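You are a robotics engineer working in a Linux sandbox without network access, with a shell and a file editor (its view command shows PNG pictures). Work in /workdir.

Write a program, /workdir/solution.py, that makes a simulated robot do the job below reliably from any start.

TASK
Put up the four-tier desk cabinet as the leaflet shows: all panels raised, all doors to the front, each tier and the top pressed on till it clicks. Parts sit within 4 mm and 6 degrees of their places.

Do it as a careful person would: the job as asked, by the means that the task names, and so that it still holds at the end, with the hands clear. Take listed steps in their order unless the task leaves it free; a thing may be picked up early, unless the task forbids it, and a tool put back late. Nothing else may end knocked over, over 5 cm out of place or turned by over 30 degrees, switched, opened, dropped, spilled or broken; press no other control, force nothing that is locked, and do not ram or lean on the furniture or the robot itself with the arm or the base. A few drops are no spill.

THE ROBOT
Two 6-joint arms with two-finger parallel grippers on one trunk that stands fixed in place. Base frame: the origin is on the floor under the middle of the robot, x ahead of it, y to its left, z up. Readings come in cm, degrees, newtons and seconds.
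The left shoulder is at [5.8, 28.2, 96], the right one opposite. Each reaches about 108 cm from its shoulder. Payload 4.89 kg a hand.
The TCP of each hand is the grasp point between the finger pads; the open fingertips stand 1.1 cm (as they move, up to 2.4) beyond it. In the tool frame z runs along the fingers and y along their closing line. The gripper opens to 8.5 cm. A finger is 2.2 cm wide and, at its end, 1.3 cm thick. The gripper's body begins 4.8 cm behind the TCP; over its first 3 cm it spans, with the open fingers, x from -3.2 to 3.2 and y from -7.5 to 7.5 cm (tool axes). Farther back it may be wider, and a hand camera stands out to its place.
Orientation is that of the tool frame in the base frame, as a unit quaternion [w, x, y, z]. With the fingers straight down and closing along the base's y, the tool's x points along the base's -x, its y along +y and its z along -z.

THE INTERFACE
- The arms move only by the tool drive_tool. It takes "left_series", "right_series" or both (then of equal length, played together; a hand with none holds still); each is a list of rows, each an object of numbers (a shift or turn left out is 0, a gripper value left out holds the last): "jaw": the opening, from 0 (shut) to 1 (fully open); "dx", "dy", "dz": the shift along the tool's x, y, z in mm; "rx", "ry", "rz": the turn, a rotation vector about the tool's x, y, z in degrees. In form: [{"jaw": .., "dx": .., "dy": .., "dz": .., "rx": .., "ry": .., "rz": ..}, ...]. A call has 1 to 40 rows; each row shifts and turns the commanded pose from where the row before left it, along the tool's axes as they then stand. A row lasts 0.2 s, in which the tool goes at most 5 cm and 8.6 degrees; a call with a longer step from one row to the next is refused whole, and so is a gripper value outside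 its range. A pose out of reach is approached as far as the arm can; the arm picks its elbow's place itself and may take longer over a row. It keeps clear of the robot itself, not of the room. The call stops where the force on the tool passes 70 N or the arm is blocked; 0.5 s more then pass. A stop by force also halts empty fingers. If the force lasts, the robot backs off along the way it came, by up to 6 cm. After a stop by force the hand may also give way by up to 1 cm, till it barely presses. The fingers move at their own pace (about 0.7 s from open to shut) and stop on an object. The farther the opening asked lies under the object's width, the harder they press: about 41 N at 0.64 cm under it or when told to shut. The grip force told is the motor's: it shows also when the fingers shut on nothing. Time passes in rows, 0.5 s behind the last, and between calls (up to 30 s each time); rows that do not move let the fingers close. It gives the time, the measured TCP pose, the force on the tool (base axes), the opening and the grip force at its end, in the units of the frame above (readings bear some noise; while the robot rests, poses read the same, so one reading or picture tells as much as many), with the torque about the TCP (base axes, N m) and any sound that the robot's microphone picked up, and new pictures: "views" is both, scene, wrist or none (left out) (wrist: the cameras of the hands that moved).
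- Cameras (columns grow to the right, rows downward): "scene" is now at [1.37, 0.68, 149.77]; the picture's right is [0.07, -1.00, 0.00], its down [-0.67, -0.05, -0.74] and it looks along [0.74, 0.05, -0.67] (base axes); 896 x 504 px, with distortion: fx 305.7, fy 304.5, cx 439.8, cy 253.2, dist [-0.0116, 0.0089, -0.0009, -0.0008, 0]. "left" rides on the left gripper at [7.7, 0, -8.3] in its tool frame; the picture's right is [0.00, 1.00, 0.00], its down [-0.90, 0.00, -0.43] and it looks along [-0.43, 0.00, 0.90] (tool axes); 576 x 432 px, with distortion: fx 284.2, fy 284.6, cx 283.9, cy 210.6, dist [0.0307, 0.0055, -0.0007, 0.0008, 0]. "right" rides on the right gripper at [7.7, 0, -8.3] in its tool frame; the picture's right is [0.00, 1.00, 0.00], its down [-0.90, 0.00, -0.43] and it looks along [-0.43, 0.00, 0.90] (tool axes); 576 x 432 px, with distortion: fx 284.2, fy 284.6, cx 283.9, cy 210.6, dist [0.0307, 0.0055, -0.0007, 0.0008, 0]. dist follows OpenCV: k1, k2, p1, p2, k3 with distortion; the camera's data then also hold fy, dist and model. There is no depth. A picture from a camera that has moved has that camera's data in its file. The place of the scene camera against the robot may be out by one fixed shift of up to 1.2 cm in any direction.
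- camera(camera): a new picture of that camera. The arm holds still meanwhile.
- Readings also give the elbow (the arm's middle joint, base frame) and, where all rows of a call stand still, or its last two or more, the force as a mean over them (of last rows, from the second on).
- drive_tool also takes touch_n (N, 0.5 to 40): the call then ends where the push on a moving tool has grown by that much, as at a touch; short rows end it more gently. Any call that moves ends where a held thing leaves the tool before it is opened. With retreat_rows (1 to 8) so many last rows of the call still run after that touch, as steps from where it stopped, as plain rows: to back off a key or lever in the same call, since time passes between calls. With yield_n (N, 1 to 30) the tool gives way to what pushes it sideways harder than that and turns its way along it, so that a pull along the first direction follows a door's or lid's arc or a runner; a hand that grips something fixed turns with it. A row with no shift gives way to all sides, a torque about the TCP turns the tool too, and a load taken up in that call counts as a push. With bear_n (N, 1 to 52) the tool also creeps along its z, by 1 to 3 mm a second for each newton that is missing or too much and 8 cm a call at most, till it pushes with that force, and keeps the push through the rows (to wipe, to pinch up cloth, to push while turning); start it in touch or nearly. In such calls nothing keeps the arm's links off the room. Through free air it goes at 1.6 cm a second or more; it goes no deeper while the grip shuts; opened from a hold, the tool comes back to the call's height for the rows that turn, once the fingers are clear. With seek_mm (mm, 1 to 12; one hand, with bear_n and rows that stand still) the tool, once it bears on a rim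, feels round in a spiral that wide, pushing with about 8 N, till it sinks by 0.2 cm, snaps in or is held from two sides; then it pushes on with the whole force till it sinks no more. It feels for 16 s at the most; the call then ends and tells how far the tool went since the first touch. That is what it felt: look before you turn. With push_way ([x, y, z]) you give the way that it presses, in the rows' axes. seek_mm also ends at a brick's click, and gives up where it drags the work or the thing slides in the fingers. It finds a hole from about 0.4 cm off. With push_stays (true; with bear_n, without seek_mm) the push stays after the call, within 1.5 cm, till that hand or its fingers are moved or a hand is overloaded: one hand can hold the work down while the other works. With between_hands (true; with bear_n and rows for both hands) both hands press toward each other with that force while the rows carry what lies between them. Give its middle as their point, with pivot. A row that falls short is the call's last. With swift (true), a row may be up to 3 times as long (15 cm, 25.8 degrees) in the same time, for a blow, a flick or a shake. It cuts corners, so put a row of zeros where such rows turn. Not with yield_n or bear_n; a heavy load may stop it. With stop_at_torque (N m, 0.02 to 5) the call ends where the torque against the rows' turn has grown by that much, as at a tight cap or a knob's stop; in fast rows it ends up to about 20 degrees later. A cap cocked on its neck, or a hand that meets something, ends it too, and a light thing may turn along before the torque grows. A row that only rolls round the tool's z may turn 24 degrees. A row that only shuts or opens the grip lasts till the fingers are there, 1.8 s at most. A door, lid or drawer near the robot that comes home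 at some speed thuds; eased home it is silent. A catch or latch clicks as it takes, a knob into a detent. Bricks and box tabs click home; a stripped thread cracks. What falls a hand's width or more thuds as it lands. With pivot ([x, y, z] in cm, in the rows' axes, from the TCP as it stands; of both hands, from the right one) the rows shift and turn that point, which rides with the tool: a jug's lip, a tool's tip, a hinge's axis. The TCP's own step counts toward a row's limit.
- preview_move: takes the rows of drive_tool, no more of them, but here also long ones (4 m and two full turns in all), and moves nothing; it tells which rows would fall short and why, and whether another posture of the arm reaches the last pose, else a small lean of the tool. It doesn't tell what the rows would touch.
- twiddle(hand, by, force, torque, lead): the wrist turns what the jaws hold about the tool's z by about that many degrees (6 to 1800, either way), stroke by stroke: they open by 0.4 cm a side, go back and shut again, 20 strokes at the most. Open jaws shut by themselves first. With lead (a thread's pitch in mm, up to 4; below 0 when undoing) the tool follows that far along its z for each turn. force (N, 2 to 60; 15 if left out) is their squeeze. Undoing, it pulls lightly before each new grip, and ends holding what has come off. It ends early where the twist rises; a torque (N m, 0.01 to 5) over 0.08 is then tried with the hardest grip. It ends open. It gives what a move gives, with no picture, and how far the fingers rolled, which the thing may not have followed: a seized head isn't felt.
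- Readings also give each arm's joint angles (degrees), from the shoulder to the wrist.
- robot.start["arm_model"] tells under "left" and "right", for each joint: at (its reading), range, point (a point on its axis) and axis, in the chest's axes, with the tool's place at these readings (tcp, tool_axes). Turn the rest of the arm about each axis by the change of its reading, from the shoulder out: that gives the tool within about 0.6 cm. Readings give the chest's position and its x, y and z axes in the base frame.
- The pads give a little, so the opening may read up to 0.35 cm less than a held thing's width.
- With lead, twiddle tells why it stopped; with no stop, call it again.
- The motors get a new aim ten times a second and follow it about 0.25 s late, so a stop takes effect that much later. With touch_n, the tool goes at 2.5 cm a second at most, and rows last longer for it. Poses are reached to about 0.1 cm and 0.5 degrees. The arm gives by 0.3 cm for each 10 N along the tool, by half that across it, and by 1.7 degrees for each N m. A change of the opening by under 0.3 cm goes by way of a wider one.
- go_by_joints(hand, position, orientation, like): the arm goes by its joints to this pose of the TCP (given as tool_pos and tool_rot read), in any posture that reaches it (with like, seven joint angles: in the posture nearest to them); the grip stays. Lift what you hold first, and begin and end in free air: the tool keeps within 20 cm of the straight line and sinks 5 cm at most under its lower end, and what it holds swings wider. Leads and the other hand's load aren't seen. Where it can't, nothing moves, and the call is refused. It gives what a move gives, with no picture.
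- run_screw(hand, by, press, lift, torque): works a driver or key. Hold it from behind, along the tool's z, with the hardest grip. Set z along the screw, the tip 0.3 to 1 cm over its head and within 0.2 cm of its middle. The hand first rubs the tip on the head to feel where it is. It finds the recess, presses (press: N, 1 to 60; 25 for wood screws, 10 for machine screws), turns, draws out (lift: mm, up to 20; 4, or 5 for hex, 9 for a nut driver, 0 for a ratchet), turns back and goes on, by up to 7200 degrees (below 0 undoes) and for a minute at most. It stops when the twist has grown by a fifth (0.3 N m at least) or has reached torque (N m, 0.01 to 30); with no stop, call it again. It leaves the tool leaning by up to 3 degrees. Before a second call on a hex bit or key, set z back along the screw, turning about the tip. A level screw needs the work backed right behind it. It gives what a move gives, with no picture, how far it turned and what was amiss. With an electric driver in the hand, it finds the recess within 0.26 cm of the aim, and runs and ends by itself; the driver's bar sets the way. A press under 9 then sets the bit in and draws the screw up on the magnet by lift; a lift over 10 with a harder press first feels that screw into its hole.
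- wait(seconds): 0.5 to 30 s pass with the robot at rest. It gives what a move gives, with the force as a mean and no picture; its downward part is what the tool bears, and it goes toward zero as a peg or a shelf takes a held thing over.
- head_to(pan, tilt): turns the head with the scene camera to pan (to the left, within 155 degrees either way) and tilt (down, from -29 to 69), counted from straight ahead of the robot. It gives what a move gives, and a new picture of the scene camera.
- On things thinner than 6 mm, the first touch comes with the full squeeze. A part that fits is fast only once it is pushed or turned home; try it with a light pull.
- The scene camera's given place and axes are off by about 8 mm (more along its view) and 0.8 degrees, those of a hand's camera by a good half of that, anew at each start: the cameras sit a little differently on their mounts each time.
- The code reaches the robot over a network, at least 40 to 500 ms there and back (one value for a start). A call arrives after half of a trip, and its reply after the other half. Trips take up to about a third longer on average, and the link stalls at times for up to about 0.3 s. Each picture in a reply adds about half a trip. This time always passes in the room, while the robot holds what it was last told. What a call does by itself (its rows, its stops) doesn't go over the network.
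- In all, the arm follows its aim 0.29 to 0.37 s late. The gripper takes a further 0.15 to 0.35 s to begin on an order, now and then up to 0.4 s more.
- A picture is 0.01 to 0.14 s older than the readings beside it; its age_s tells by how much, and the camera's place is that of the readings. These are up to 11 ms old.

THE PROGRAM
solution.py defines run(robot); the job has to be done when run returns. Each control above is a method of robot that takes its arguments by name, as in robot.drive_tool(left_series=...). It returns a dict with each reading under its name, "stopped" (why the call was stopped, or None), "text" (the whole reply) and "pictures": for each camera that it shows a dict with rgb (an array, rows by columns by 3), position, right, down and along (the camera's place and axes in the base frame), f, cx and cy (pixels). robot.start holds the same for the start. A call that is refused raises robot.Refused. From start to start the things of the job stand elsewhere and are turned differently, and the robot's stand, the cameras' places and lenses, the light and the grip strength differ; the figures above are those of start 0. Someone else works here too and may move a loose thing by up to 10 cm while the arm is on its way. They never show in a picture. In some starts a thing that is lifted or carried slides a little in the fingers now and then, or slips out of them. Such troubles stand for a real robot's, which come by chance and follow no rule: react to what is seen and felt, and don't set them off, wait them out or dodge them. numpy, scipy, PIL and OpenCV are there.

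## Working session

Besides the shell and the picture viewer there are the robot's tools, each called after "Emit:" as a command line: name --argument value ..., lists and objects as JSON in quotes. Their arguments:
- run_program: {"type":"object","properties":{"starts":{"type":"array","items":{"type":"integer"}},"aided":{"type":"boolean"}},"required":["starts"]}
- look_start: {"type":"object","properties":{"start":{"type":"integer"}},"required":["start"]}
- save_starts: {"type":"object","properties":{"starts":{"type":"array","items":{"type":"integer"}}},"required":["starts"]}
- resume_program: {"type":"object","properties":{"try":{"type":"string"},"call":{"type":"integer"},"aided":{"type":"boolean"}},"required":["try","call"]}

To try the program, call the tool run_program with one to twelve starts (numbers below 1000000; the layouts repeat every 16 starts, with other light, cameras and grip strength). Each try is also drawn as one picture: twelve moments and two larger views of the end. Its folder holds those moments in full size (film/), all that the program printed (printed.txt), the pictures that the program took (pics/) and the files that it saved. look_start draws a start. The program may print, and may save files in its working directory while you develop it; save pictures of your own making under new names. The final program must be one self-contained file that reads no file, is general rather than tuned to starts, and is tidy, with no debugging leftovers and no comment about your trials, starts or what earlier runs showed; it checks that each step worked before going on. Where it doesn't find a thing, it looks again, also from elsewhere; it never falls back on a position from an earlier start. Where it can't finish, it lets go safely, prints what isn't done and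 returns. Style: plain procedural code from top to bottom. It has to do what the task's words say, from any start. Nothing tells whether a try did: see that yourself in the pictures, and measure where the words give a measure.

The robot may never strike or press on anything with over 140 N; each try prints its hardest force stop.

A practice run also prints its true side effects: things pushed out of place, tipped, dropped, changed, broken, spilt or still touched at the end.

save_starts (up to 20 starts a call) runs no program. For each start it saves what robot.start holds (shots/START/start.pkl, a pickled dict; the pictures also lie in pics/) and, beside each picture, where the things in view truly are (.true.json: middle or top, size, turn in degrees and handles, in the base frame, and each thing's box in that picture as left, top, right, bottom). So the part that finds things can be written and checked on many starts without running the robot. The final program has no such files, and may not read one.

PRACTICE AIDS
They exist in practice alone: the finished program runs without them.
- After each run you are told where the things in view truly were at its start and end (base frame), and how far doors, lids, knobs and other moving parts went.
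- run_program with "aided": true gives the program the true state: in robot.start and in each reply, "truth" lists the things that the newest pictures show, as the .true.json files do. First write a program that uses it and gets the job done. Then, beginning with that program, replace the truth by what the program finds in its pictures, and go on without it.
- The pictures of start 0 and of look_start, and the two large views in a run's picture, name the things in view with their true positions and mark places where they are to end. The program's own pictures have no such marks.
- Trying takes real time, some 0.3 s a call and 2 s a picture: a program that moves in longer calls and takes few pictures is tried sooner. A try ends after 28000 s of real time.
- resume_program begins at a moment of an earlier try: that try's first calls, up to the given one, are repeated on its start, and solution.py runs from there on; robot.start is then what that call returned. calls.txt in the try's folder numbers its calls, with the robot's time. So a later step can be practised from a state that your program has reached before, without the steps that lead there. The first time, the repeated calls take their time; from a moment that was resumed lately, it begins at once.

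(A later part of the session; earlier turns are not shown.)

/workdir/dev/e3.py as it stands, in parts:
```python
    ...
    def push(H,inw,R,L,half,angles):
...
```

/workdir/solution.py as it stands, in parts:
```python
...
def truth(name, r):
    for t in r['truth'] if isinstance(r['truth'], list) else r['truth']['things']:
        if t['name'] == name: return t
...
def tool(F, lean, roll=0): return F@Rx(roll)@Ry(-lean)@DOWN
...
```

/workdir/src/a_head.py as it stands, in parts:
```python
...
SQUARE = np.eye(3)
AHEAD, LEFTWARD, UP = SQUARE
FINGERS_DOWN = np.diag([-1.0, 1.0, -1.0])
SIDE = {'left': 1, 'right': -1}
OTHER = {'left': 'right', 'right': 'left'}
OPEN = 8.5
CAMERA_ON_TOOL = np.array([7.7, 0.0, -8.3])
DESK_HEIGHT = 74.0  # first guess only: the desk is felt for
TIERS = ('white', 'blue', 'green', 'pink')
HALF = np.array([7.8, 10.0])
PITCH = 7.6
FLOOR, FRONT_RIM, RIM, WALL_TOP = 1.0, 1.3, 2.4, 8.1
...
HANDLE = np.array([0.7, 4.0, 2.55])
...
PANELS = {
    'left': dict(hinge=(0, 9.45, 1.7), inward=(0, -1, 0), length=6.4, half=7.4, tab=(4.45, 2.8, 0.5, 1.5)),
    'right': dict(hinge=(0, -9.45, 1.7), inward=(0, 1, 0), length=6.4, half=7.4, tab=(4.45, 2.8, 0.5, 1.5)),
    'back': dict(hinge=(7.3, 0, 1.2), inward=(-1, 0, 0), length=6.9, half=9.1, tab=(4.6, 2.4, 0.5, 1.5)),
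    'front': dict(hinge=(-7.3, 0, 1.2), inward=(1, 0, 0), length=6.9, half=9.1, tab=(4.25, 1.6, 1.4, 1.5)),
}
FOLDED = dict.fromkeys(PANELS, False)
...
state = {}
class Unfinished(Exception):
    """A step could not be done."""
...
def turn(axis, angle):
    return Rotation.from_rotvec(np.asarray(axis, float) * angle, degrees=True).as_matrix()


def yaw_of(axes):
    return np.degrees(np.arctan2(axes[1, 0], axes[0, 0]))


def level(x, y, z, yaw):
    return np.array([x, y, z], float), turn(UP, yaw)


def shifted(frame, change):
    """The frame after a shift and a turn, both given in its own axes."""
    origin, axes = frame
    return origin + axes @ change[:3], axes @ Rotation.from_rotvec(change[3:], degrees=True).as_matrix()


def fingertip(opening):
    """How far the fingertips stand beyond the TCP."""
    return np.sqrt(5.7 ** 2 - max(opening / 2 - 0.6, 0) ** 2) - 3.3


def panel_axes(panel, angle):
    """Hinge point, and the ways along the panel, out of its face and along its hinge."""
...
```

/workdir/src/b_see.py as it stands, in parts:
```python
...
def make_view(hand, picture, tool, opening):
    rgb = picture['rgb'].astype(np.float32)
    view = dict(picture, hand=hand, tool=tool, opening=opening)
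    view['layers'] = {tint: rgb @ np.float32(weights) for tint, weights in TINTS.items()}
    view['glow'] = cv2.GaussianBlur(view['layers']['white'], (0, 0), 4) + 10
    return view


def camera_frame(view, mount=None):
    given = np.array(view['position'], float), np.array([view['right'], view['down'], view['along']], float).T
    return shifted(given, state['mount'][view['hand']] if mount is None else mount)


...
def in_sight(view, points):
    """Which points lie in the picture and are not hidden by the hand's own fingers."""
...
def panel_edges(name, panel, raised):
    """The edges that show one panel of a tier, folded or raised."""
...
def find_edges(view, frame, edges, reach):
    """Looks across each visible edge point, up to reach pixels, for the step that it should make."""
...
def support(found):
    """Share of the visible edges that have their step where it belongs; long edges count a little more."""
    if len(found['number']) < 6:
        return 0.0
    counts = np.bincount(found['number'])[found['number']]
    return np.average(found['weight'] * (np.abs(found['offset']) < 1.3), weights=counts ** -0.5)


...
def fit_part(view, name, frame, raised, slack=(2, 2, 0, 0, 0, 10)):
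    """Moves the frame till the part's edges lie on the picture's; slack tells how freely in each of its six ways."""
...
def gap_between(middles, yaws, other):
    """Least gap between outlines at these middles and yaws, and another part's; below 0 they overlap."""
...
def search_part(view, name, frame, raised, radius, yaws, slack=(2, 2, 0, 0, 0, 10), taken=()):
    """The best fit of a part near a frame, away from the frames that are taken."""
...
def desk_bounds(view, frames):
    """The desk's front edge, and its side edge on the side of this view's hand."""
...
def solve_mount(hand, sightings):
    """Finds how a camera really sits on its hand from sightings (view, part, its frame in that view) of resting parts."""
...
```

View /workdir/pics/m1.png

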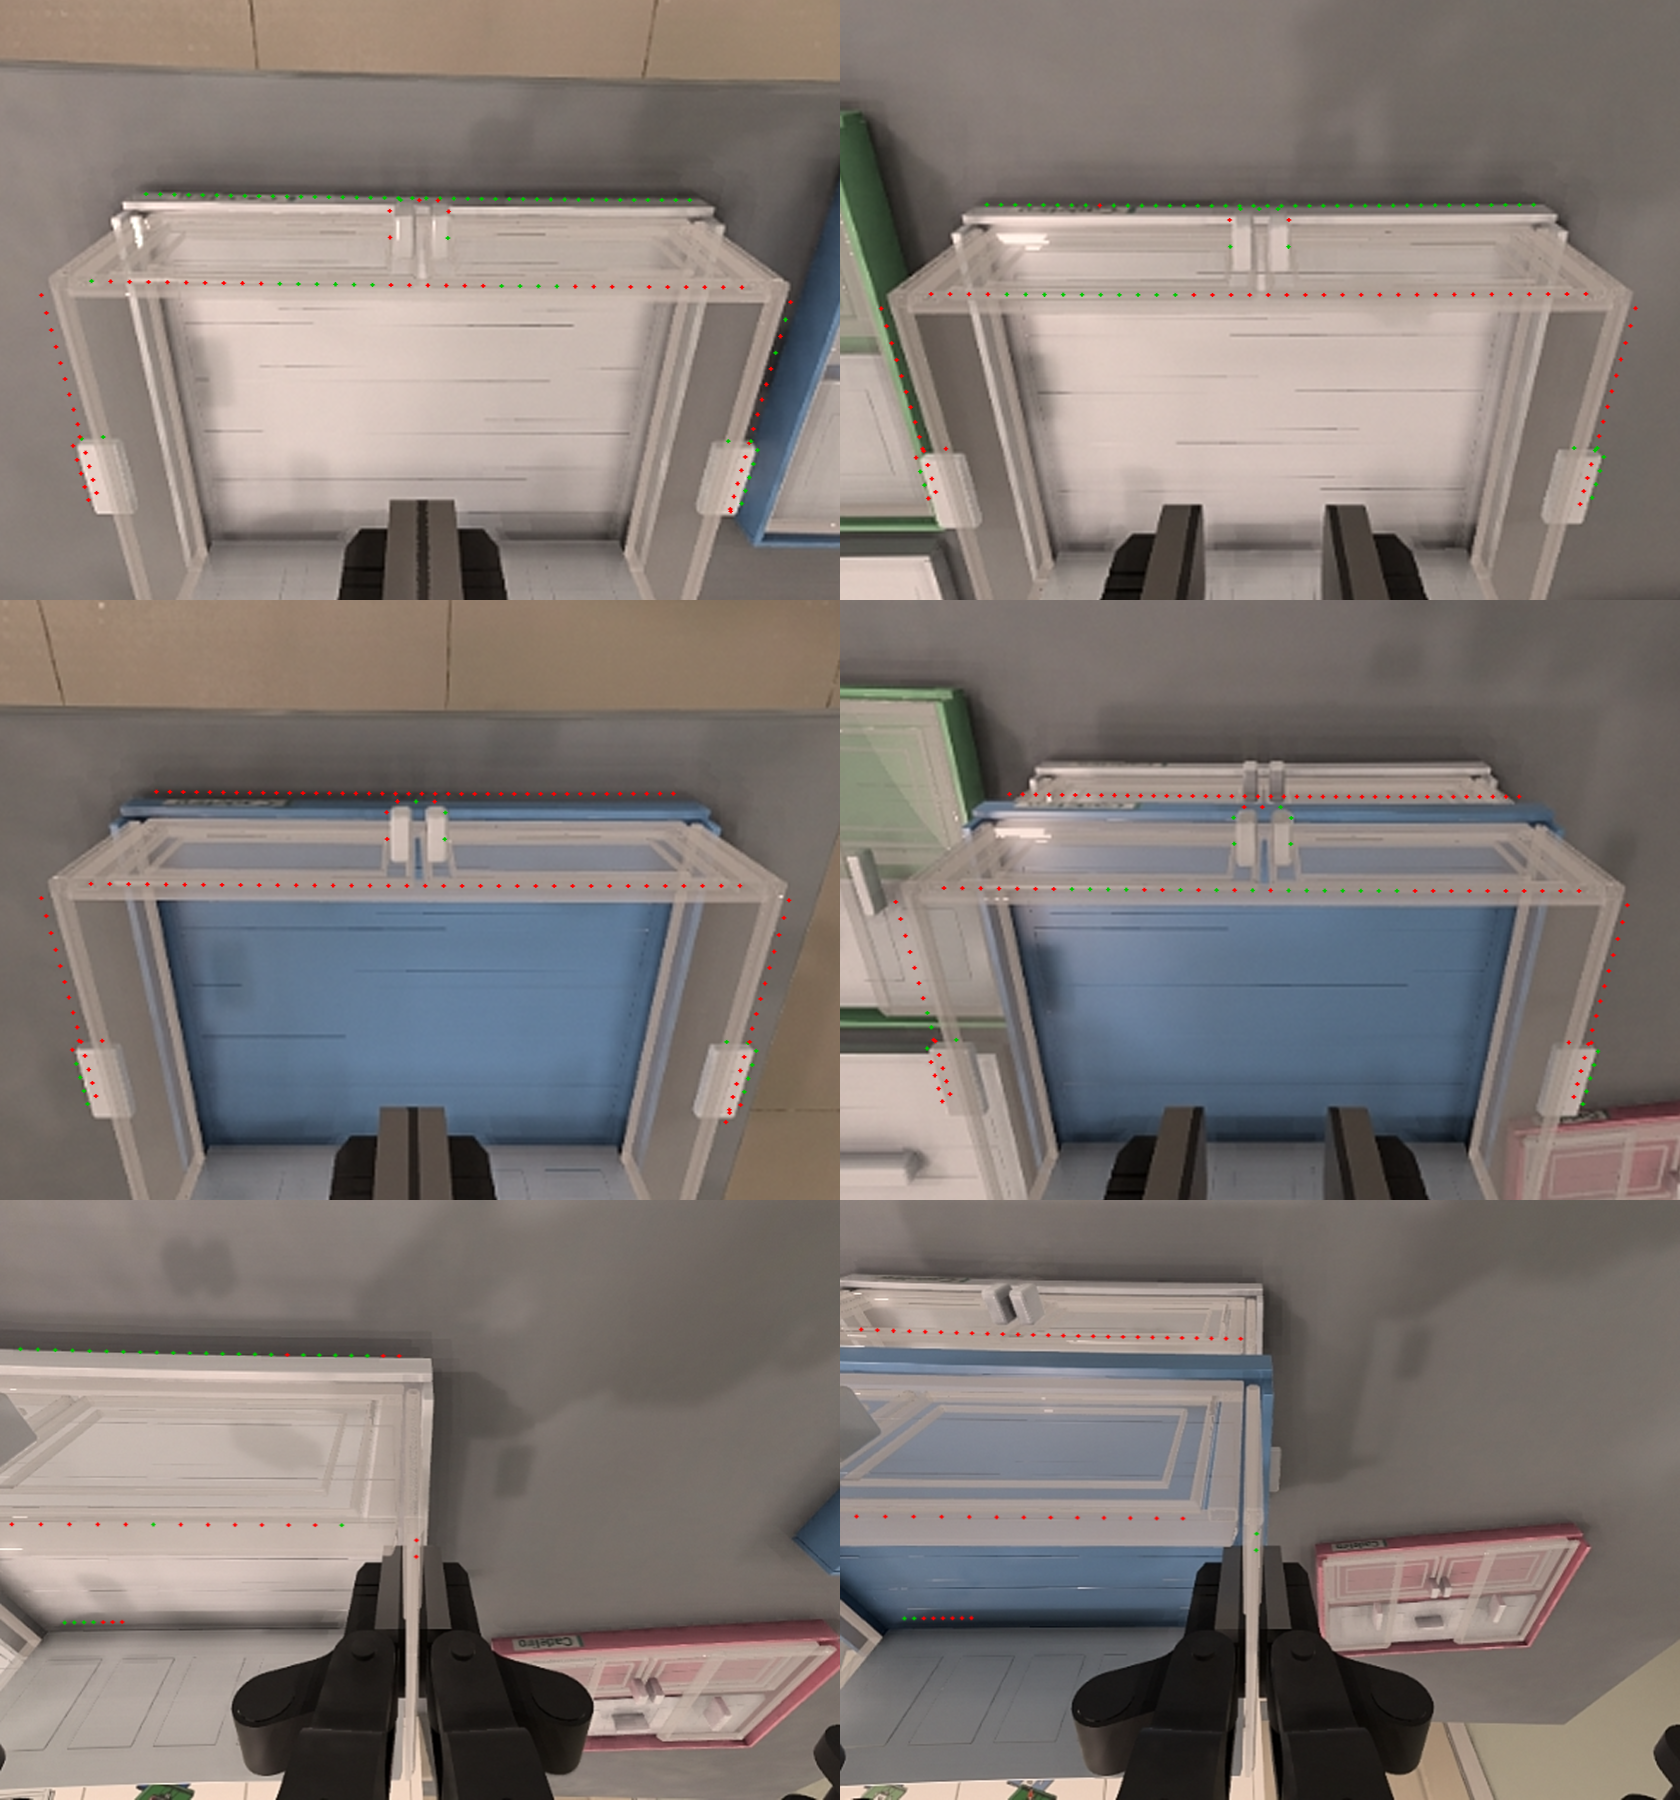

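```bash
cd /workdir
cat > src/c_move.py <<'EOF'
# ---------------------------------------------------------------- reach and room

def tool_axes(axes, lean=0.0, spin=0.0):
    """Fingers down in these axes, spun about the vertical, with the wrist leaning to the camera's side."""
    return axes @ turn(UP, spin) @ turn(LEFTWARD, -lean) @ FINGERS_DOWN


def reach_left(hand, pose):
    """How much farther the arm could stretch at this pose of the tool."""
    wrist = pose[0] - 24.2 * pose[1][:, 2] - [6.0, 42.0 * SIDE[hand], 96.0]
    radius = max(np.hypot(wrist[0], wrist[1]), 13.4)
    heading = np.arctan2(wrist[1], wrist[0]) + SIDE[hand] * np.arcsin(13.4 / radius)
    normal = np.array([-np.sin(heading), np.cos(heading), 0])
    link = np.cross(pose[1][:, 2], normal)
    return 81.7 - np.linalg.norm(wrist - (wrist @ normal) * normal - 10 * link / np.linalg.norm(link))


def height_of(name):
    return WALL_TOP if name != 'top' and any(state['raised'][name].values()) else 3.2


def room_left(pose, opening, ignore=()):
    """Least distance between the hand, taken as a few balls, and the parts."""
    gap = opening / 2
    balls = np.array([(0, s * y, z, r) for s in (1, -1) for y, z, r in
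                      ((gap + 0.7, fingertip(opening) - 1.3, 1.4), (gap / 2 + 3, -3.5, 2.2), (4, -7, 3.5))]
                     + [(0, 0, -12, 5), (0, 0, -18, 5), (0, 0, -24, 6.5), (7.7, 0, -10, 4)])
    middles = pose[0] + balls[:, :3] @ pose[1].T
    least = 50.0
    for name, (origin, axes) in state['frames'].items():
        if name not in ignore:
            height = height_of(name)
            half = np.append(HALF + (1.0 if height > 4 else 0.0), height / 2)
            outside = np.abs((middles - origin) @ axes - height / 2 * UP) - half
            least = min(least, (np.linalg.norm(np.maximum(outside, 0), axis=1) - balls[:, 3]).min())
    return least


def between(start, end, step, swing):
    """Poses along the straight way from start to end, no more than step and swing apart."""
    rotation = Rotation.from_matrix(start[1].T @ end[1]).as_rotvec(degrees=True)
    count = max(1, int(np.ceil(max(np.linalg.norm(end[0] - start[0]) / step, np.linalg.norm(rotation) / swing))))
    return [(start[0] + share * (end[0] - start[0]), start[1] @ turn(rotation, share))
            for share in np.arange(1, count + 1) / count]


def raised_by(pose, height):
    return pose[0] + height * UP, pose[1]


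def placed(frame, local):
    """A pose given in a frame, in the base's axes."""
    return frame[0] + frame[1] @ local[0], frame[1] @ local[1]


def relative(frame, pose):
    """A pose in a frame's own axes."""
    return (pose[0] - frame[0]) @ frame[1], frame[1].T @ pose[1]


# ---------------------------------------------------------------- moving

def tool_pose(hand):
    w, x, y, z = state['reading'][hand + '_tool_rot']
    return np.array(state['reading'][hand + '_tool_pos'], float), Rotation.from_quat([x, y, z, w]).as_matrix()


def opening_of(hand):
    return state['reading'][hand + '_opening']


def listen(reply):
    state['clicks'] += sum('snap' in line or 'click' in line for line in reply['text'].split('\n') if 'heard' in line)


def send(hand, rows, **options):
    """Plays the rows; tells whether they ran to their end."""
    for first in range(0, len(rows), 40):
        state['reading'] = state['robot'].drive_tool(**{hand + '_series': rows[first:first + 40]}, **options)
        listen(state['reading'])
        if state['reading']['stopped']:
            return False
    return True


def drive(hand, poses, opening=None, step=4.5, swing=8.0, **options):
    """Goes straight from pose to pose; tells whether the tool got to the last one."""
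    now, rows = tool_pose(hand), []
    for goal in poses:
        for pose in between(now, goal, step, swing):
            shift, axes = relative(now, pose)
            values = np.append(10 * shift, Rotation.from_matrix(axes).as_rotvec(degrees=True))
            rows.append(dict(zip(('dx', 'dy', 'dz', 'rx', 'ry', 'rz'), values.tolist())))
            now = pose
    if opening is not None:
        rows[0]['jaw'] = opening / OPEN
    return send(hand, rows, **options) and np.linalg.norm(tool_pose(hand)[0] - now[0]) < 0.7


def set_fingers(hand, opening):
    send(hand, [{'jaw': max(opening, 0) / OPEN}])
    return opening_of(hand)


def feel_to(hand, pose, force=5, step=0.4):
    """Creeps to the pose; tells whether it got there without a touch."""
    return drive(hand, [pose], step=step, touch_n=force)


def press_down(hand, force):
    send(hand, [{}] * 8, bear_n=force, push_way=(-UP @ tool_pose(hand)[1]).tolist())


def travel(hand, goal, opening):
    """Takes the empty hand to the goal, over whatever stands in the way."""
    if SIDE[hand] * (goal[0][1] - tool_pose(OTHER[hand])[0][1]) < 45 and state['parked'] != {hand: False, OTHER[hand]: True}:
        if not state['parked'][OTHER[hand]]:
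            park(OTHER[hand])
    state['parked'][hand] = False
    start = tool_pose(hand)
    widest = max(opening, opening_of(hand))
    needed = min(2.5, room_left(start, widest) - 0.1, room_left(goal, widest) - 0.1)
    best = None
    for back in (0, 12, 24):
        for rise in (0, 4, 8, 14, 22, 32):
            height = max(start[0][2], goal[0][2]) + rise
            way = [(np.array([pose[0][0] - back, pose[0][1], height]), pose[1]) for pose in (start, goal)]
            way = [start] + (way if rise or back else []) + [goal]
            poses = [pose for a, b in zip(way, way[1:]) for pose in between(a, b, 2.0, 10.0)]
            margin = min(min(room_left(pose, widest) - needed, reach_left(hand, pose) + 1) for pose in poses)
            if best is None or margin > best[0]:
                best = margin, way[1:]
            if margin >= 0:
                return drive(hand, way[1:] + [goal], opening)
    return best[0] > -1 and drive(hand, best[1] + [goal], opening)


def park(hand):
    state['parked'][hand] = True
    others, state['parked'][OTHER[hand]] = state['parked'][OTHER[hand]], True
    travel(hand, (np.array([52.0, 46.0 * SIDE[hand], state['desk'] + 36]), FINGERS_DOWN), OPEN)
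    state['parked'].update({hand: True, OTHER[hand]: others})


def back_off(hand, opening, height=7.0):
    """Lets go and draws the fingers straight up."""
    set_fingers(hand, opening)
    drive(hand, [raised_by(tool_pose(hand), height)])


EOF
python - <<'EOF'
c=open('/workdir/src/c_move.py').read()
i=c.index("def travel"); j=c.index("def back_off")
c=c[:i]+'''def free_way(hand, goal, opening):
    """Poses that take the empty hand to the goal, over or in front of whatever stands in the way."""
    start = tool_pose(hand)
    needed = min(2.5, room_left(start, opening) - 0.1, room_left(goal, opening) - 0.1)
    for back in (0, 12, 24):
        for rise in (0, 3, 7, 13, 21, 31):
            height = max(start[0][2], goal[0][2]) + rise
            detour = [(np.array([pose[0][0] - back, pose[0][1], height]), pose[1]) for pose in (start, goal)]
            way = (detour if rise or back else []) + [goal]
            poses = [pose for a, b in zip([start] + way, way) for pose in between(a, b, 2.0, 10.0)]
            if all(room_left(pose, opening) >= needed and reach_left(hand, pose) > -1.5 for pose in poses):
                return way
    return None


def park(hand):
    goal = np.array([52.0, 46.0 * SIDE[hand], state['desk'] + 36]), FINGERS_DOWN
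    if np.linalg.norm(tool_pose(hand)[0] - goal[0]) > 3:
        drive(hand, free_way(hand, goal, OPEN) or [raised_by(tool_pose(hand), 12), goal])


def travel(hand, goal, opening):
    """Takes the empty hand to the goal and lets it settle; the other hand makes way."""
    if SIDE[hand] * (goal[0][1] - tool_pose(OTHER[hand])[0][1]) < 60:
        park(OTHER[hand])
    way = free_way(hand, goal, max(opening, opening_of(hand)))
    return way is not None and drive(hand, way + [goal], opening)


'''+c[j:]
open('/workdir/src/c_move.py','w').write(c)
EOF
cat > src/d_job.py <<'EOF'
# ---------------------------------------------------------------- looking

def look(hand):
    reply = state['robot'].camera(camera=hand)
    listen(reply)
    return make_view(hand, reply['pictures'][hand], tool_pose(hand), opening_of(hand))


def aim(target, distance, lean, spin):
    """The tool's pose at which its camera has the target in the clear part of the picture."""
    axes = tool_axes(SQUARE, lean, spin)
    return target - distance * axes @ turn(LEFTWARD, -22) @ UP - axes @ CAMERA_ON_TOOL, axes


def look_at(hand, target, distance, spin=0.0):
    """A view of the target, as steep as the arm's reach and the parts allow."""
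    poses = [aim(target, distance + farther, lean, spin + twist) for twist in (0, -20, 20, -40, 40)
             for farther in (0, 5) for lean in (0, 5, 10, 15, 20, 26, 32)]
    for pose in poses:
        if reach_left(hand, pose) > 1.5 and room_left(pose, OPEN) > 2.5 and travel(hand, pose, OPEN):
            return look(hand)
    return None


def hand_for(name):
    return 'left' if state['frames'][name][0][1] > state['site'][0][1] else 'right'


def survey():
    """Finds all parts and the desk's edges from above; returns each hand's view."""
    for x, y, height in ((60, 20, 48), (68, 12, 46), (56, 30, 52), (72, 26, 42)):
        views = {}
        for hand, s in SIDE.items():
            camera = np.array([x, s * y, state['desk'] + height])
            travel(hand, (camera - FINGERS_DOWN @ CAMERA_ON_TOOL, FINGERS_DOWN), OPEN)
            views[hand] = look(hand)
        frames = {}
        for name in TIERS[1:] + ('white', 'top'):
            yaws = np.arange(-88, 90, 4) if name == 'top' else np.arange(-48, 49, 4)
            fits = [search_part(views[hand], name, level(x + 25, s * y, state['desk'], 0), FOLDED, 32, yaws,
                                (2, 2, 1, 0, 0, 10), list(frames.values())) for hand, s in SIDE.items()]
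            frame, share = max(fits, key=lambda fit: fit[1])
            if share > 0.62:
                frames[name] = level(*frame[0][:2], state['desk'], yaw_of(frame[1]))
        if len(frames) == 5:
            state['frames'] = frames
            return views
    raise Unfinished('the parts were not all found')


def measure_desk(views):
    """Sees where the desk ends and feels how high it is."""
    bounds = {hand: desk_bounds(view, list(state['frames'].values())) for hand, view in views.items()}
    state['front'] = max(front for front, _ in bounds.values())
    state['ends'] = bounds['right'][1], bounds['left'][1]
    spots = np.stack(np.meshgrid(state['front'] + np.arange(5, 16), np.arange(state['ends'][0] + 5, state['ends'][1] - 5)), -1).reshape(-1, 2)
    free = np.min([np.max(np.abs((spots - origin[:2]) @ axes[:2, :2]) - HALF, -1) for origin, axes in state['frames'].values()], 0)
    x, y = spots[free.argmax()]
    hand = 'left' if y > 0 else 'right'
    pose = np.array([x, y, state['desk'] + fingertip(0)]), FINGERS_DOWN
    if not travel(hand, raised_by(pose, 8), 0) or feel_to(hand, raised_by(pose, -4), 3, 0.3):
        raise Unfinished('the desk was not felt')
    state['desk'] = tool_pose(hand)[0][2] - fingertip(0)
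    drive(hand, [raised_by(pose, 10)])
    for origin, _ in state['frames'].values():
        origin[2] = state['desk']


def calibrate(hand, overview):
    """Looks at the parts from several sides to learn how the camera sits; tells whether the views agree."""
    s = SIDE[hand]
    frames = state['frames']
    near = min(frames, key=lambda name: np.hypot(frames[name][0][0] - 60, frames[name][0][1] - frames['white'][0][1] - 25 * s))
    views = [overview] + [look_at(hand, frames[name][0], distance, spin)
                          for name, distance, spin in ((near, 30, -80 * s), (near, 30, 80 * s), ('white', 27, 0))]
    sightings = []
    for view in filter(None, views):
        for name, frame in frames.items():
            if in_sight(view, frame[0]) and np.linalg.norm(frame[0] - camera_frame(view)[0]) < 62:
                fit, share = search_part(view, name, frame, FOLDED, 2.4, yaw_of(frame[1]) + np.array([-3, 0, 3]), (2, 2, 1, 1, 1, 10))
                if share > 0.72:
                    sightings.append((view, name, fit))
    if sum(name == near for view, name, _ in sightings if view is views[1] or view is views[2]) < 2:
        return False
    found, worst = solve_mount(hand, sightings)
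    frames.update(found)
    return worst > 0.62


def prepare():
    for attempt in range(4):
        views = survey()
        if attempt == 0:
            measure_desk(views)
        if all(calibrate(hand, views[hand]) for hand in SIDE):
            return
        state['mount'] = {hand: np.zeros(6) for hand in SIDE}
    raise Unfinished('the cameras gave no views that agree')


def panel_states(view, name, frame):
    """For each panel: True if it is seen standing, False if lying, None if neither."""
    states = {}
    for panel in PANELS:
        lying, standing = (support(find_edges(view, frame, panel_edges(name, panel, raised), 2)) for raised in (False, True))
        states[panel] = None if max(lying, standing) < 0.4 else bool(standing > lying)
    return states


def recognise(view, name, frame, radius):
    """The part's frame and panels in this view, with how well they fit."""
    known = {panel: up for panel, up in state['raised'].get(name, {}).items() if up is not None}
    spread = 4 if radius < 3 else 60
    others = [other for key, other in state['frames'].items() if key != name and abs(other[0][2] - frame[0][2]) < 3]
    fit, share = fit_part(view, name, frame, known)
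    if share < 0.8:
        fit, share = max((fit, share), search_part(view, name, frame, known, radius, yaw_of(frame[1]) + np.arange(-spread, spread + 1, 4), taken=others),
                         key=lambda fit: fit[1])
    if name == 'top':
        return fit, {}, share
    states = panel_states(view, name, fit)
    fit, share = fit_part(view, name, fit, {panel: up for panel, up in states.items() if up is not None})
    return fit, states, share


def locate(hand, name):
    """Measures a part from close by; if it is not where it was, looks for it from farther off."""
    for distance, spin in ((27, 0), (27, 0), (44, 0), (27, 0), (44, -35), (27, 0), (44, 35), (27, 0), (52, 0), (27, 0)):
        frame = state['frames'][name]
        view = look_at(hand, frame[0], distance, spin)
        if view is None:
            continue
        fit, states, share = recognise(view, name, frame, 12 if distance < 30 else 24)
        if share > 0.6:
            state['frames'][name] = fit
            state['raised'][name] = states
            if distance < 30 and np.linalg.norm(fit[0] - frame[0]) < 2.5:
                return fit
    raise Unfinished('the %s part was not found' % name)


# ---------------------------------------------------------------- raising the panels

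def panel_plan(hand, panel):
    """Tool axes in the tier's frame, the slant at which the tab is taken, how far it is lifted, and the slant of the push."""
    if panel == 'back':
        return FINGERS_DOWN, 47, 68, 20
    if panel == 'front':
        return FINGERS_DOWN, 20, 68, 0
    return tool_axes(SQUARE, 0, -90 * SIDE[hand]), 25 if panel == hand else 36, 56, 8


def tab_pose(hand, panel, angle):
    """The tool's pose in the tier's frame as it holds the ends of a panel's tab, with the panel at this angle."""
    upright, slant, _, _ = panel_plan(hand, panel)
    hinge, along, out, pivot = panel_axes(panel, angle)
    distance, width, _, _ = PANELS[panel]['tab']
    axes = turn(pivot, angle - slant) @ upright
    flank = axes[:, 0] * np.sign(upright[:, 0] @ PANELS[panel]['inward'])
    held = hinge + distance * along + out + 0.1 * min(1, angle / 20) * UP
    return held + (0.4 - fingertip(width)) * axes[:, 2] - 0.7 * flank, axes


def push_pose(hand, panel, angle, short=0.0):
    """The tool's pose in the tier's frame as the shut fingers touch the inside of a panel's edge."""
    upright, _, _, slant = panel_plan(hand, panel)
    hinge, along, out, pivot = panel_axes(panel, angle)
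    inward = np.array(PANELS[panel]['inward'], float)
    axes = turn(pivot, -slant) @ upright
    flank = axes[:, 0] * np.sign(axes[:, 0] @ inward)
    return hinge + PANELS[panel]['length'] * along - 0.17 * out + 1.1 * flank - 1.4 * axes[:, 2] + short * inward, axes


def working_margin(hand, name, frame):
    """How much reach and room the hand has to spare for the panels that still lie, with the tier at this frame."""
    margin = 10.0
    for panel, up in state['raised'][name].items():
        if not up:
            lift = panel_plan(hand, panel)[2]
            for pose in (tab_pose(hand, panel, 0), tab_pose(hand, panel, lift), push_pose(hand, panel, 85)):
                pose = placed(frame, pose)
                margin = min(margin, reach_left(hand, pose), room_left(pose, 4.4, [name]) - 1)
    return margin


def push_panel(hand, frame, panel):
    """Pushes a half-raised panel on till it snaps upright."""
    lift = panel_plan(hand, panel)[2]
    start = placed(frame, push_pose(hand, panel, lift - 10, 0.6))
    now = tool_pose(hand)
    axes = frame[1] @ FINGERS_DOWN if panel == 'back' else now[1]
    height = frame[0][2] + 13
    clear = now[0] + 2.4 * (now[1][:, 2] - axes[:, 2])
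    drive(hand, [(np.append(clear[:2], max(height, clear[2])), axes)])
    above = np.append(start[0][:2], height), start[1]
    drive(hand, [above, above, above, raised_by(start, 2.5)], 0)
    if feel_to(hand, start, 6, 0.6):
        drive(hand, [placed(frame, push_pose(hand, panel, angle)) for angle in np.linspace(lift - 10, 85, 10)])
        drive(hand, [placed(frame, push_pose(hand, panel, 85, 0.8))])
    drive(hand, [raised_by(tool_pose(hand), 5)])


def raise_panel(hand, name, panel):
    """Lifts a panel by its tab till it stays, then pushes it upright."""
    frame = state['frames'][name]
    width = PANELS[panel]['tab'][1]
    if state['raised'][name][panel] is not None:
        grip = placed(frame, tab_pose(hand, panel, 0))
        if not travel(hand, raised_by(grip, 9), width + 1.6):
            return
        drive(hand, [raised_by(grip, 1.8)])
        if not feel_to(hand, grip, 6) or abs(set_fingers(hand, width - 0.5) - width + 0.05) > 0.25:
            back_off(hand, width + 1.6, 9)
            return
        state['raised'][name][panel] = None
        lift = panel_plan(hand, panel)[2]
        drive(hand, [placed(frame, tab_pose(hand, panel, angle)) for angle in np.linspace(0, lift, 14)[1:]])
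        set_fingers(hand, width + 1.4)
    elif not travel(hand, raised_by(placed(frame, push_pose(hand, panel, 60)), 6), 0):
        return
    push_panel(hand, frame, panel)
    state['raised'][name][panel] = True


# ---------------------------------------------------------------- moving the parts

def gaps_to_others(name, middles, yaws):
    """Least gap from the part, at these middles and yaws, to the other parts on the desk."""
    return np.min([gap_between(middles, yaws, other) - (1.3 if height_of(key) > 4 else 0)
                   for key, other in state['frames'].items() if key != name and other[0][2] < state['desk'] + 3], 0)


def free_place(name, x, y, gap=2.5):
    """The frame nearest to x, y at which the part stands square, on the desk and apart from the others."""
    xs = np.arange(state['front'] + HALF[0] + 1, state['front'] + 32, 0.5)
    ys = np.arange(state['ends'][0] + HALF[1] + 0.5, state['ends'][1] - HALF[1] - 0.5, 0.5)
    spots = np.stack(np.meshgrid(xs, ys), -1).reshape(-1, 2)
    cost = np.hypot(2 * (spots[:, 0] - x), spots[:, 1] - y) + 30 * np.maximum(gap - gaps_to_others(name, spots, np.zeros(len(spots))), 0)
    return level(*spots[cost.argmin()], state['desk'], 0)


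def sliding_way(name, goal):
    """Frames by which the part slides to the goal, keeping off the others and off the desk's back."""
    start = state['frames'][name]
    ends = np.array([[*frame[0][:2], yaw_of(frame[1])] for frame in (start, goal)])
    low, high = ends.min(0), ends.max(0)
    vias = np.stack(np.meshgrid(np.linspace(max(low[0] - 4, state['front'] + 6), high[0], 9), np.linspace(low[1] - 8, high[1] + 8, 17),
                                np.linspace(low[2], high[2], 5)), -1).reshape(-1, 1, 3)
    shares = np.linspace(0, 1, 13)[1:, None]
    paths = np.concatenate([ends[0] + shares * (vias - ends[0]), vias + shares * (ends[1] - vias)], 1)
    lengths = np.linalg.norm(np.diff(paths, axis=1, prepend=np.broadcast_to(ends[0], vias.shape)) * [1, 1, 0.2], axis=2)
    gaps = np.minimum(gaps_to_others(name, paths, paths[..., 2]), np.minimum(paths[..., 1] - state['ends'][0], state['ends'][1] - paths[..., 1]) - 6)
    via = vias[(lengths * (1 + 3 * np.maximum(2.5 - gaps, 0) ** 2)).sum(1).argmin(), 0]
    return [level(*via[:2], state['desk'], via[2]), goal]


def side_tab_grip(side, lean):
    """The tool's pose in a folded tier's frame as it holds a side panel's tab across its thickness."""
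    axes = tool_axes(SQUARE, lean)
    return np.array([0, 5.0 * SIDE[side], 2.2 + 1.1 * np.sin(np.radians(lean))]) - fingertip(0) * axes[:, 2], axes


def wall_grip(side, lean):
    """The tool's pose in a tier's frame as it holds a raised side panel, in front of the tab."""
    axes = tool_axes(SQUARE, lean)
    return np.array([-2.9, 9.45 * SIDE[side], 5.2]) - fingertip(0) * axes[:, 2], axes


def take(hand, frame, grip, width, opening, depth):
    """Comes down on a grip and shuts the fingers; tells whether they hold something of that width."""
    pose = placed(frame, grip)
    if not travel(hand, raised_by(pose, depth + 4), opening):
        return False
    drive(hand, [raised_by(pose, depth)])
    if feel_to(hand, pose, 6, 0.5) and abs(set_fingers(hand, 0) - width) < 0.2:
        return True
    back_off(hand, opening, depth + 4)
    return False


def slide(hand, name, goal):
    """Slides a tier over the desk to the goal."""
    frame = state['frames'][name]
    way = sliding_way(name, goal)
    standing = state['raised'][name][hand]
    grips = [(wall_grip if standing else side_tab_grip)(hand, lean) for lean in (15, 22, 30, 38, 45)]
    grip = max(grips, key=lambda grip: min(min(3, reach_left(hand, placed(stop, grip)), room_left(placed(stop, grip), 2.4, [name]))
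                                           for stop in [frame] + way))
    if take(hand, frame, grip, 0.45, 2.4, 3.5 if standing else 1.8):
        stops = [stop for a, b in zip([frame] + way, way) for stop in between(a, b, 1.5, 3.0)]
        drive(hand, [raised_by(placed(stop, grip), 0.15) for stop in [frame] + stops])
        origin, axes = placed(tool_pose(hand), relative(grip, (np.zeros(3), SQUARE)))
        state['frames'][name] = level(*origin[:2], state['desk'], yaw_of(axes))
        back_off(hand, 2.4)


def slide_till_there(hand, name, goal, tolerance=1.0):
    for _ in range(5):
        origin, axes = locate(hand, name)
        if np.linalg.norm(origin - goal[0]) < tolerance and abs(yaw_of(goal[1].T @ axes)) < 3:
            return
        slide(hand, name, goal)
    raise Unfinished('the %s tier could not be moved into place' % name)


def bench_for(hand, name):
    """Where a tier's panels are raised: at the desk's front, beside the cabinet's site."""
    s = SIDE[hand]
    return free_place(name, state['front'], s * (22 if name == 'white' else max(s * state['site'][0][1] + 35, 24)))


def unfold(hand, name):
    """Raises the sides, then the back and the door frame, looking before each."""
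    for _ in range(20):
        frame = locate(hand, name)
        lying = [panel for panel in (OTHER[hand], hand, 'back', 'front') if not state['raised'][name][panel]]
        if not lying:
            return
        bench = bench_for(hand, name)
        if working_margin(hand, name, frame) < min(1.0, working_margin(hand, name, bench) - 1.0) or abs(yaw_of(frame[1])) > 12:
            slide(hand, name, bench)
        else:
            raise_panel(hand, name, lying[0])
    raise Unfinished('the panels of the %s tier are not all raised' % name)


# ---------------------------------------------------------------- stacking

def held_frame(hand, grip):
    return placed(tool_pose(hand), relative(grip, (np.zeros(3), SQUARE)))


def seat(hand, grip, target):
    """Lowers the held part till it sinks into its seat, feeling round if it rests on the walls."""
    clicks = state['clicks']
    for du, dv in ((0, 0), (0.25, 0), (-0.25, 0), (0, 0.25), (0, -0.25), (0.3, 0.3), (-0.3, 0.3), (0.3, -0.3), (-0.3, -0.3)):
        pose = placed(shifted(target, np.array([du, dv, 0, 0, 0, 0])), grip)
        drive(hand, [raised_by(pose, 1.1)], step=1.0)
        touched = not feel_to(hand, raised_by(pose, -0.8), 4, 0.15)
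        height = tool_pose(hand)[0][2] - pose[0][2]
        if state['clicks'] > clicks or touched and -0.3 < height < 0.3:
            return True
        drive(hand, [raised_by(tool_pose(hand), 1.1 - height)])
    return False


def press_home(hand, target, clicks):
    """Presses on the middle of a seated tier's floor till it clicks."""
    for lean in (5, 10, 15):
        axes = tool_axes(target[1], lean)
        pose = target[0] + FLOOR * UP - fingertip(0) * axes[:, 2], axes
        if reach_left(hand, raised_by(pose, 9)) > 1:
            break
    if travel(hand, raised_by(pose, 9), 0) and drive(hand, [raised_by(pose, 2)]):
        feel_to(hand, raised_by(pose, -0.5), 4, 0.2)
        for force in (10, 18, 28):
            if state['clicks'] == clicks:
                press_down(hand, force)
    drive(hand, [raised_by(pose, 9)])


def carry(hand, name, grip, target):
    """Lifts the held part beside the stack and brings it over the target."""
    start = state['frames'][name]
    height = target[0][2] + 2.5
    stops = [(np.append(frame[0][:2], height), frame[1]) for frame in (start, target)]
    return drive(hand, [placed(stop, grip) for a, b in zip([start] + stops, stops) for stop in between(a, b, 2.5, 5.0)])


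def stack_tier(name, below):
    hand = hand_for(name)
    for _ in range(5):
        unfold(hand, name)
        target = raised_by(locate(hand, below), PITCH)
        frame = locate(hand, name)
        grip = wall_grip(hand, 15)
        if not take(hand, frame, grip, 0.42, 2.4, 3.5):
            continue
        clicks = state['clicks']
        carry(hand, name, grip, target)
        look(hand)
        if seat(hand, grip, target):
            state['frames'][name] = target
            back_off(hand, 2.4, 6)
            if state['clicks'] == clicks:
                press_home(hand, target, clicks)
            if state['clicks'] > clicks:
                return
        raise Unfinished('the %s tier is not on' % name)
    raise Unfinished('the %s tier is not on' % name)


def handle_grip(across, flip, lean):
    """The tool's pose in the top's frame as it holds the handle across its thickness, or else by its ends."""
    axes = tool_axes(SQUARE, lean, (90 if across else 0) + flip)
    width = 2 * HANDLE[0 if across else 1]
    return (1.15 + 1.1 * abs(np.sin(np.radians(lean)))) * UP - fingertip(width) * axes[:, 2], axes


def stack_top(below):
    hand = hand_for('top')
    for _ in range(6):
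        seat_frame = raised_by(locate(hand, below), PITCH)
        frame = locate(hand, 'top')
        best = None
        for across in (True, False):
            for flip in (0, 180):
                for lean in (0, 10, 20, 30, 40, -10, -20, -30, -40):
                    for half_turn in (0, 180):
                        grip = handle_grip(across, flip, lean)
                        target = seat_frame[0], seat_frame[1] @ turn(UP, half_turn)
                        poses = [raised_by(placed(frame, grip), 6), placed(frame, grip), raised_by(placed(target, grip), 3)]
                        spins = [yaw_of(pose[1] @ FINGERS_DOWN) for pose in poses]
                        if np.abs(spins).max() < 115 and abs(spins[0] - spins[2]) < 100:
                            margin = min(min(reach_left(hand, pose) for pose in poses), room_left(poses[1], 4 if across else OPEN, ['top']))
                            merit = 3 * min(margin, 2.5) + 3 * across - 0.03 * abs(lean) - 0.01 * abs(spins[0] - spins[2])
                            if best is None or merit > best[0]:
                                best = merit, across, grip, target
        _, across, grip, target = best
        opening = 3.6 if across else OPEN
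        if not take(hand, frame, grip, 2 * HANDLE[0 if across else 1] - 0.1, opening, 2.2):
            continue
        clicks = state['clicks']
        lifted = raised_by(frame, 5)
        drive(hand, [placed(lifted, grip)], step=2)
        beside = level(target[0][0], target[0][1] + SIDE[hand] * 28, lifted[0][2], yaw_of(target[1]))
        drive(hand, [placed(stop, grip) for stop in between(lifted, beside, 2.5, 5)])
        state['frames']['top'] = beside
        carry(hand, 'top', grip, target)
        look(hand)
        if seat(hand, grip, target):
            for force in (8, 14, 22):
                if state['clicks'] == clicks:
                    press_down(hand, force)
            state['frames']['top'] = target
            back_off(hand, opening, 4)
            if state['clicks'] > clicks:
                return
        raise Unfinished('the top is not on')
    raise Unfinished('the top is not on')


def build_base():
    """Unfolds the white tier where an arm reaches all of it, and puts it back square."""
    origin = state['frames']['white'][0]
    state['site'] = level(max(origin[0] - 2.5, min(origin[0], state['front'] + 12)), origin[1], state['desk'], 0)
    hand = 'left' if sum(state['ends']) > 0 else 'right'
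    s = SIDE[hand]
    for name in TIERS[1:]:
        if gap_between(np.array([state['front'] + 9, 22.0 * s]), 0.0, state['frames'][name]) < 2:
            slide_till_there(hand, name, free_place(name, state['front'], 46 * s))
    unfold(hand, 'white')
    slide_till_there(hand, 'white', free_place('white', *state['site'][0][:2], gap=1.0))


def run(robot):
    state.update(robot=robot, reading=robot.start, desk=DESK_HEIGHT, clicks=0, frames={},
                 mount={hand: np.zeros(6) for hand in SIDE}, raised={name: dict(FOLDED) for name in TIERS})
    try:
        prepare()
        build_base()
        for below, name in zip(TIERS, TIERS[1:]):
            stack_tier(name, below)
        stack_top(TIERS[-1])
        print('The cabinet is up.')
    except Unfinished as reason:
        print('Not finished: %s.' % reason)
    for hand in SIDE:
        park(hand)
EOF
cat > dev/hook.py <<'EOF'


# ---- development wrapper
import pickle
np.set_printoptions(precision=2, suppress=True, linewidth=200)
LOG=open('log.txt','w'); DEV={'n':0,'truth':{}}
def log(*a): print('%.0f'%state['reading']['clock'],*a,file=LOG,flush=True)
def tname(n): return 'desk cabinet top' if n=='top' else n+' desk tier'
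def true_frame(T,n):
    t=T.get(tname(n))
    if t is None: return None
    c=np.array(t['centre'][:2]); yaw=t['yaw']+90
    p=[T.get(tname(n)+' '+k) for k in ('left side panel','right side panel')]
    if all(p):
        d=np.array(p[0]['pivot'])-p[1]['pivot']; y2=np.degrees(np.arctan2(-d[0],d[1])); yaw=np.clip(y2,yaw-.5,yaw+.5)
        c=(c+np.array(p[0]['pivot'][:2])+p[1]['pivot'][:2])/3
    return level(*c,t['centre'][2]-(1.3 if n=='top' else 1.2),yaw)
def true_angles(T,n):
    return {k:(T.get(tname(n)+' '+m) or {}).get('now',-1) for k,m in dict(left='left side panel',right='right side panel',back='back panel',front='door frame',ld='left door',rd='right door').items()}
def fs(f): return np.array([*f[0],yaw_of(f[1])])
class Spy:
    def __init__(s,r): s.r=r; s.start=r.start; s.Refused=r.Refused; s.calls=0
    def camera(s,camera):
        r=s.r.camera(camera=camera); s.calls+=1; DEV['truth']={t['name']:t for t in r.get('truth') or []}
        pic={k:v for k,v in r['pictures'][camera].items() if k!='rgb'}
        pickle.dump(dict(pic=pic,truth=r.get('truth') or [],hand=camera,state={k:v for k,v in state['reading'].items() if k not in('pictures','truth')},
            own={k:v for k,v in state.items() if k not in('robot','reading')}),open('%03d.pkl'%s.calls,'wb'))
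        for l in r['text'].split('\n'):
            if 'heard' in l: log('  cam',l)
        return r
    def drive_tool(s,**k):
        r=s.r.drive_tool(**k); s.calls+=1; h='left' if 'left_series' in k else 'right'
        extra=[l[:130] for l in r['text'].split('\n') if not l.startswith(('left_','right_','chest','head pan','clock','truth','left joints','right joints'))]
        log('   #%d'%s.calls,h[0],len(k[h+'_series']),{a:b for a,b in k.items() if a in('touch_n','bear_n')} or '',np.array(r[h+'_tool_pos']),'F',r[h+'_wrist_force'],'op',r[h+'_opening'],*extra)
        return r
def traced(f):
    def g(*a,**k):
        log(f.__name__,*[fs(x) if isinstance(x,tuple) else x for x in a if isinstance(x,(str,int,float,tuple))])
        r=f(*a,**k)
        if r is not None and not isinstance(r,dict): log(' ->',f.__name__,fs(r) if isinstance(r,tuple) else r)
        return r
    return g
for _n in 'survey calibrate raise_panel slide take seat press_home carry stack_tier stack_top unfold build_base'.split():
    if _n in globals(): globals()[_n]=traced(globals()[_n])
_recognise=recognise
def recognise(view,name,frame,radius):
    fit,states,share=_recognise(view,name,frame,radius)
    t=true_frame(DEV['truth'],name); ang=true_angles(DEV['truth'],name)
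    log('SEE #%d'%state['robot'].calls,name,fs(fit),'%.2f'%share,''.join({True:'U',False:'f',None:'?'}[v] for v in states.values()),
        *(['err',fs(fit)-fs(t),[round(a) for a in ang.values()]] if t else []))
    if CHEAT and t and name!='top' and max(ang.values())>5:
        return (np.append(t[0][:2],frame[0][2]),t[1]),{p:True if ang[p]>87 else False if ang[p]<5 else None for p in PANELS},1.0
    return fit,states,share
_run=run
def run(robot):
    state['reading']=robot.start
    _run(Spy(robot)); log('END',state['clicks'],state['desk'],state.get('front'),state.get('ends'),state['mount'])
EOF
cat > dev/build.sh <<'EOF'
cd /workdir
cat src/a_head.py src/b_see.py src/c_move.py src/d_job.py > solution.py
if [ "$1" != "" ]; then cat dev/hook.py >> solution.py; echo "CHEAT=$1" >> solution.py; fi
python -m py_compile solution.py
EOF
sh dev/build.sh True
```

```text
(no output)
```

Emit:
run_program --starts '[1]' --aided true

```text
start 1: the program ran to its end; ended at 853 s after 441 calls; force stops 0; side effects: none; picture: runs/014_start1/film.png
truly, at the start (base frame, cm): white desk tier middle [80.3, 2.2, 75.2], turned -90.0 degrees; blue desk tier middle [75.9, 24.0, 75.2], turned -91.0 degrees; green desk tier middle [76.3, -21.0, 75.2], turned -93.0 degrees; pink desk tier middle [96.7, 24.9, 75.2], turned -91.0 degrees; desk cabinet top middle [94.4, -25.9, 75.3], turned -88.0 degrees; blue desk tier right door middle [72.1, 20.0, 75.3], turned to -0.0 degrees (shut 0.0, open 95.0); green desk tier right door middle [72.4, -24.8, 75.3], turned to -0.0 degrees (shut 0.0, open 95.0); blue desk tier door frame middle [71.7, 24.0, 75.2], turned to -0.0 degrees (shut 0.0, open 90.0); green desk tier right side panel middle [75.9, -27.2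, 75.8], turned to -0.0 degrees (shut 0.0, open 90.0); green desk tier door frame middle [72.2, -20.7, 75.2], turned to -0.0 degrees (shut 0.0, open 90.0); blue desk tier left door middle [72.2, 28.1, 75.3], turned to -0.0 degrees (shut 0.0, open 95.0); blue desk tier right side panel middle [75.7, 17.7, 75.8], turned to -0.0 degrees (shut 0.0, open 90.0); green desk tier left door middle [72.8, -16.7, 75.3], turned to -0.0 degrees (shut 0.0, open 95.0); blue desk tier left side panel middle [76.0, 30.2, 75.8], turned to -0.0 degrees (shut 0.0, open 90.0); green desk tier back panel middle [80.1, -21.2, 75.2], turned to -0.0 degrees (shut 0.0, open 90.0); green desk tier left side panel middle [76.6, -14.7, 75.8], turned to -0.0 degrees (shut 0.0, open 90.0)
truly, at the end (base frame, cm): white desk tier middle [78.1, 2.1, 75.2], turned -90.0 degrees; blue desk tier middle [78.1, 2.1, 82.8], turned -90.0 degrees; green desk tier middle [78.1, 2.1, 90.4], turned -90.0 degrees; pink desk tier middle [78.1, 2.1, 98.0], turned -91.0 degrees; pink desk tier left side panel middle [78.2, 11.6, 101.7], turned to 90.0 degrees (shut 0.0, open 90.0); pink desk tier left door middle [70.9, 6.2, 101.5], turned to 0.0 degrees (shut 0.0, open 95.0)
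truly, parts that move: blue desk tier right door turns from 0 (shut) to 95 (open) degrees: -0 at the start, -0 to -0 on the way, 0 at the end; green desk tier right door turns from 0 (shut) to 95 (open) degrees: -0 at the start, -0 to -0 on the way, 0 at the end; blue desk tier door frame turns from 0 (shut) to 90 (open) degrees: -0 at the start, -0 to 90 on the way, 90 at the end; green desk tier right side panel turns from 0 (shut) to 90 (open) degrees: -0 at the start, -0 to 90 on the way, 90 at the end; green desk tier door frame turns from 0 (shut) to 90 (open) degrees: -0 at the start, -0 to 90 on the way, 90 at the end; blue desk tier left door turns from 0 (shut) to 95 (open) degrees: -0 at the start, -0 to -0 on the way, 0 at the end; blue desk tier right side panel turns from 0 (shut) to 90 (open) degrees: -0 at the start, -0 to 90 on the way, 90 at the end; green desk tier left door turns from 0 (shut) to 95 (open) degrees: -0 at the start, -0 to -0 on the way, 0 at the end
The cabinet is up.
```

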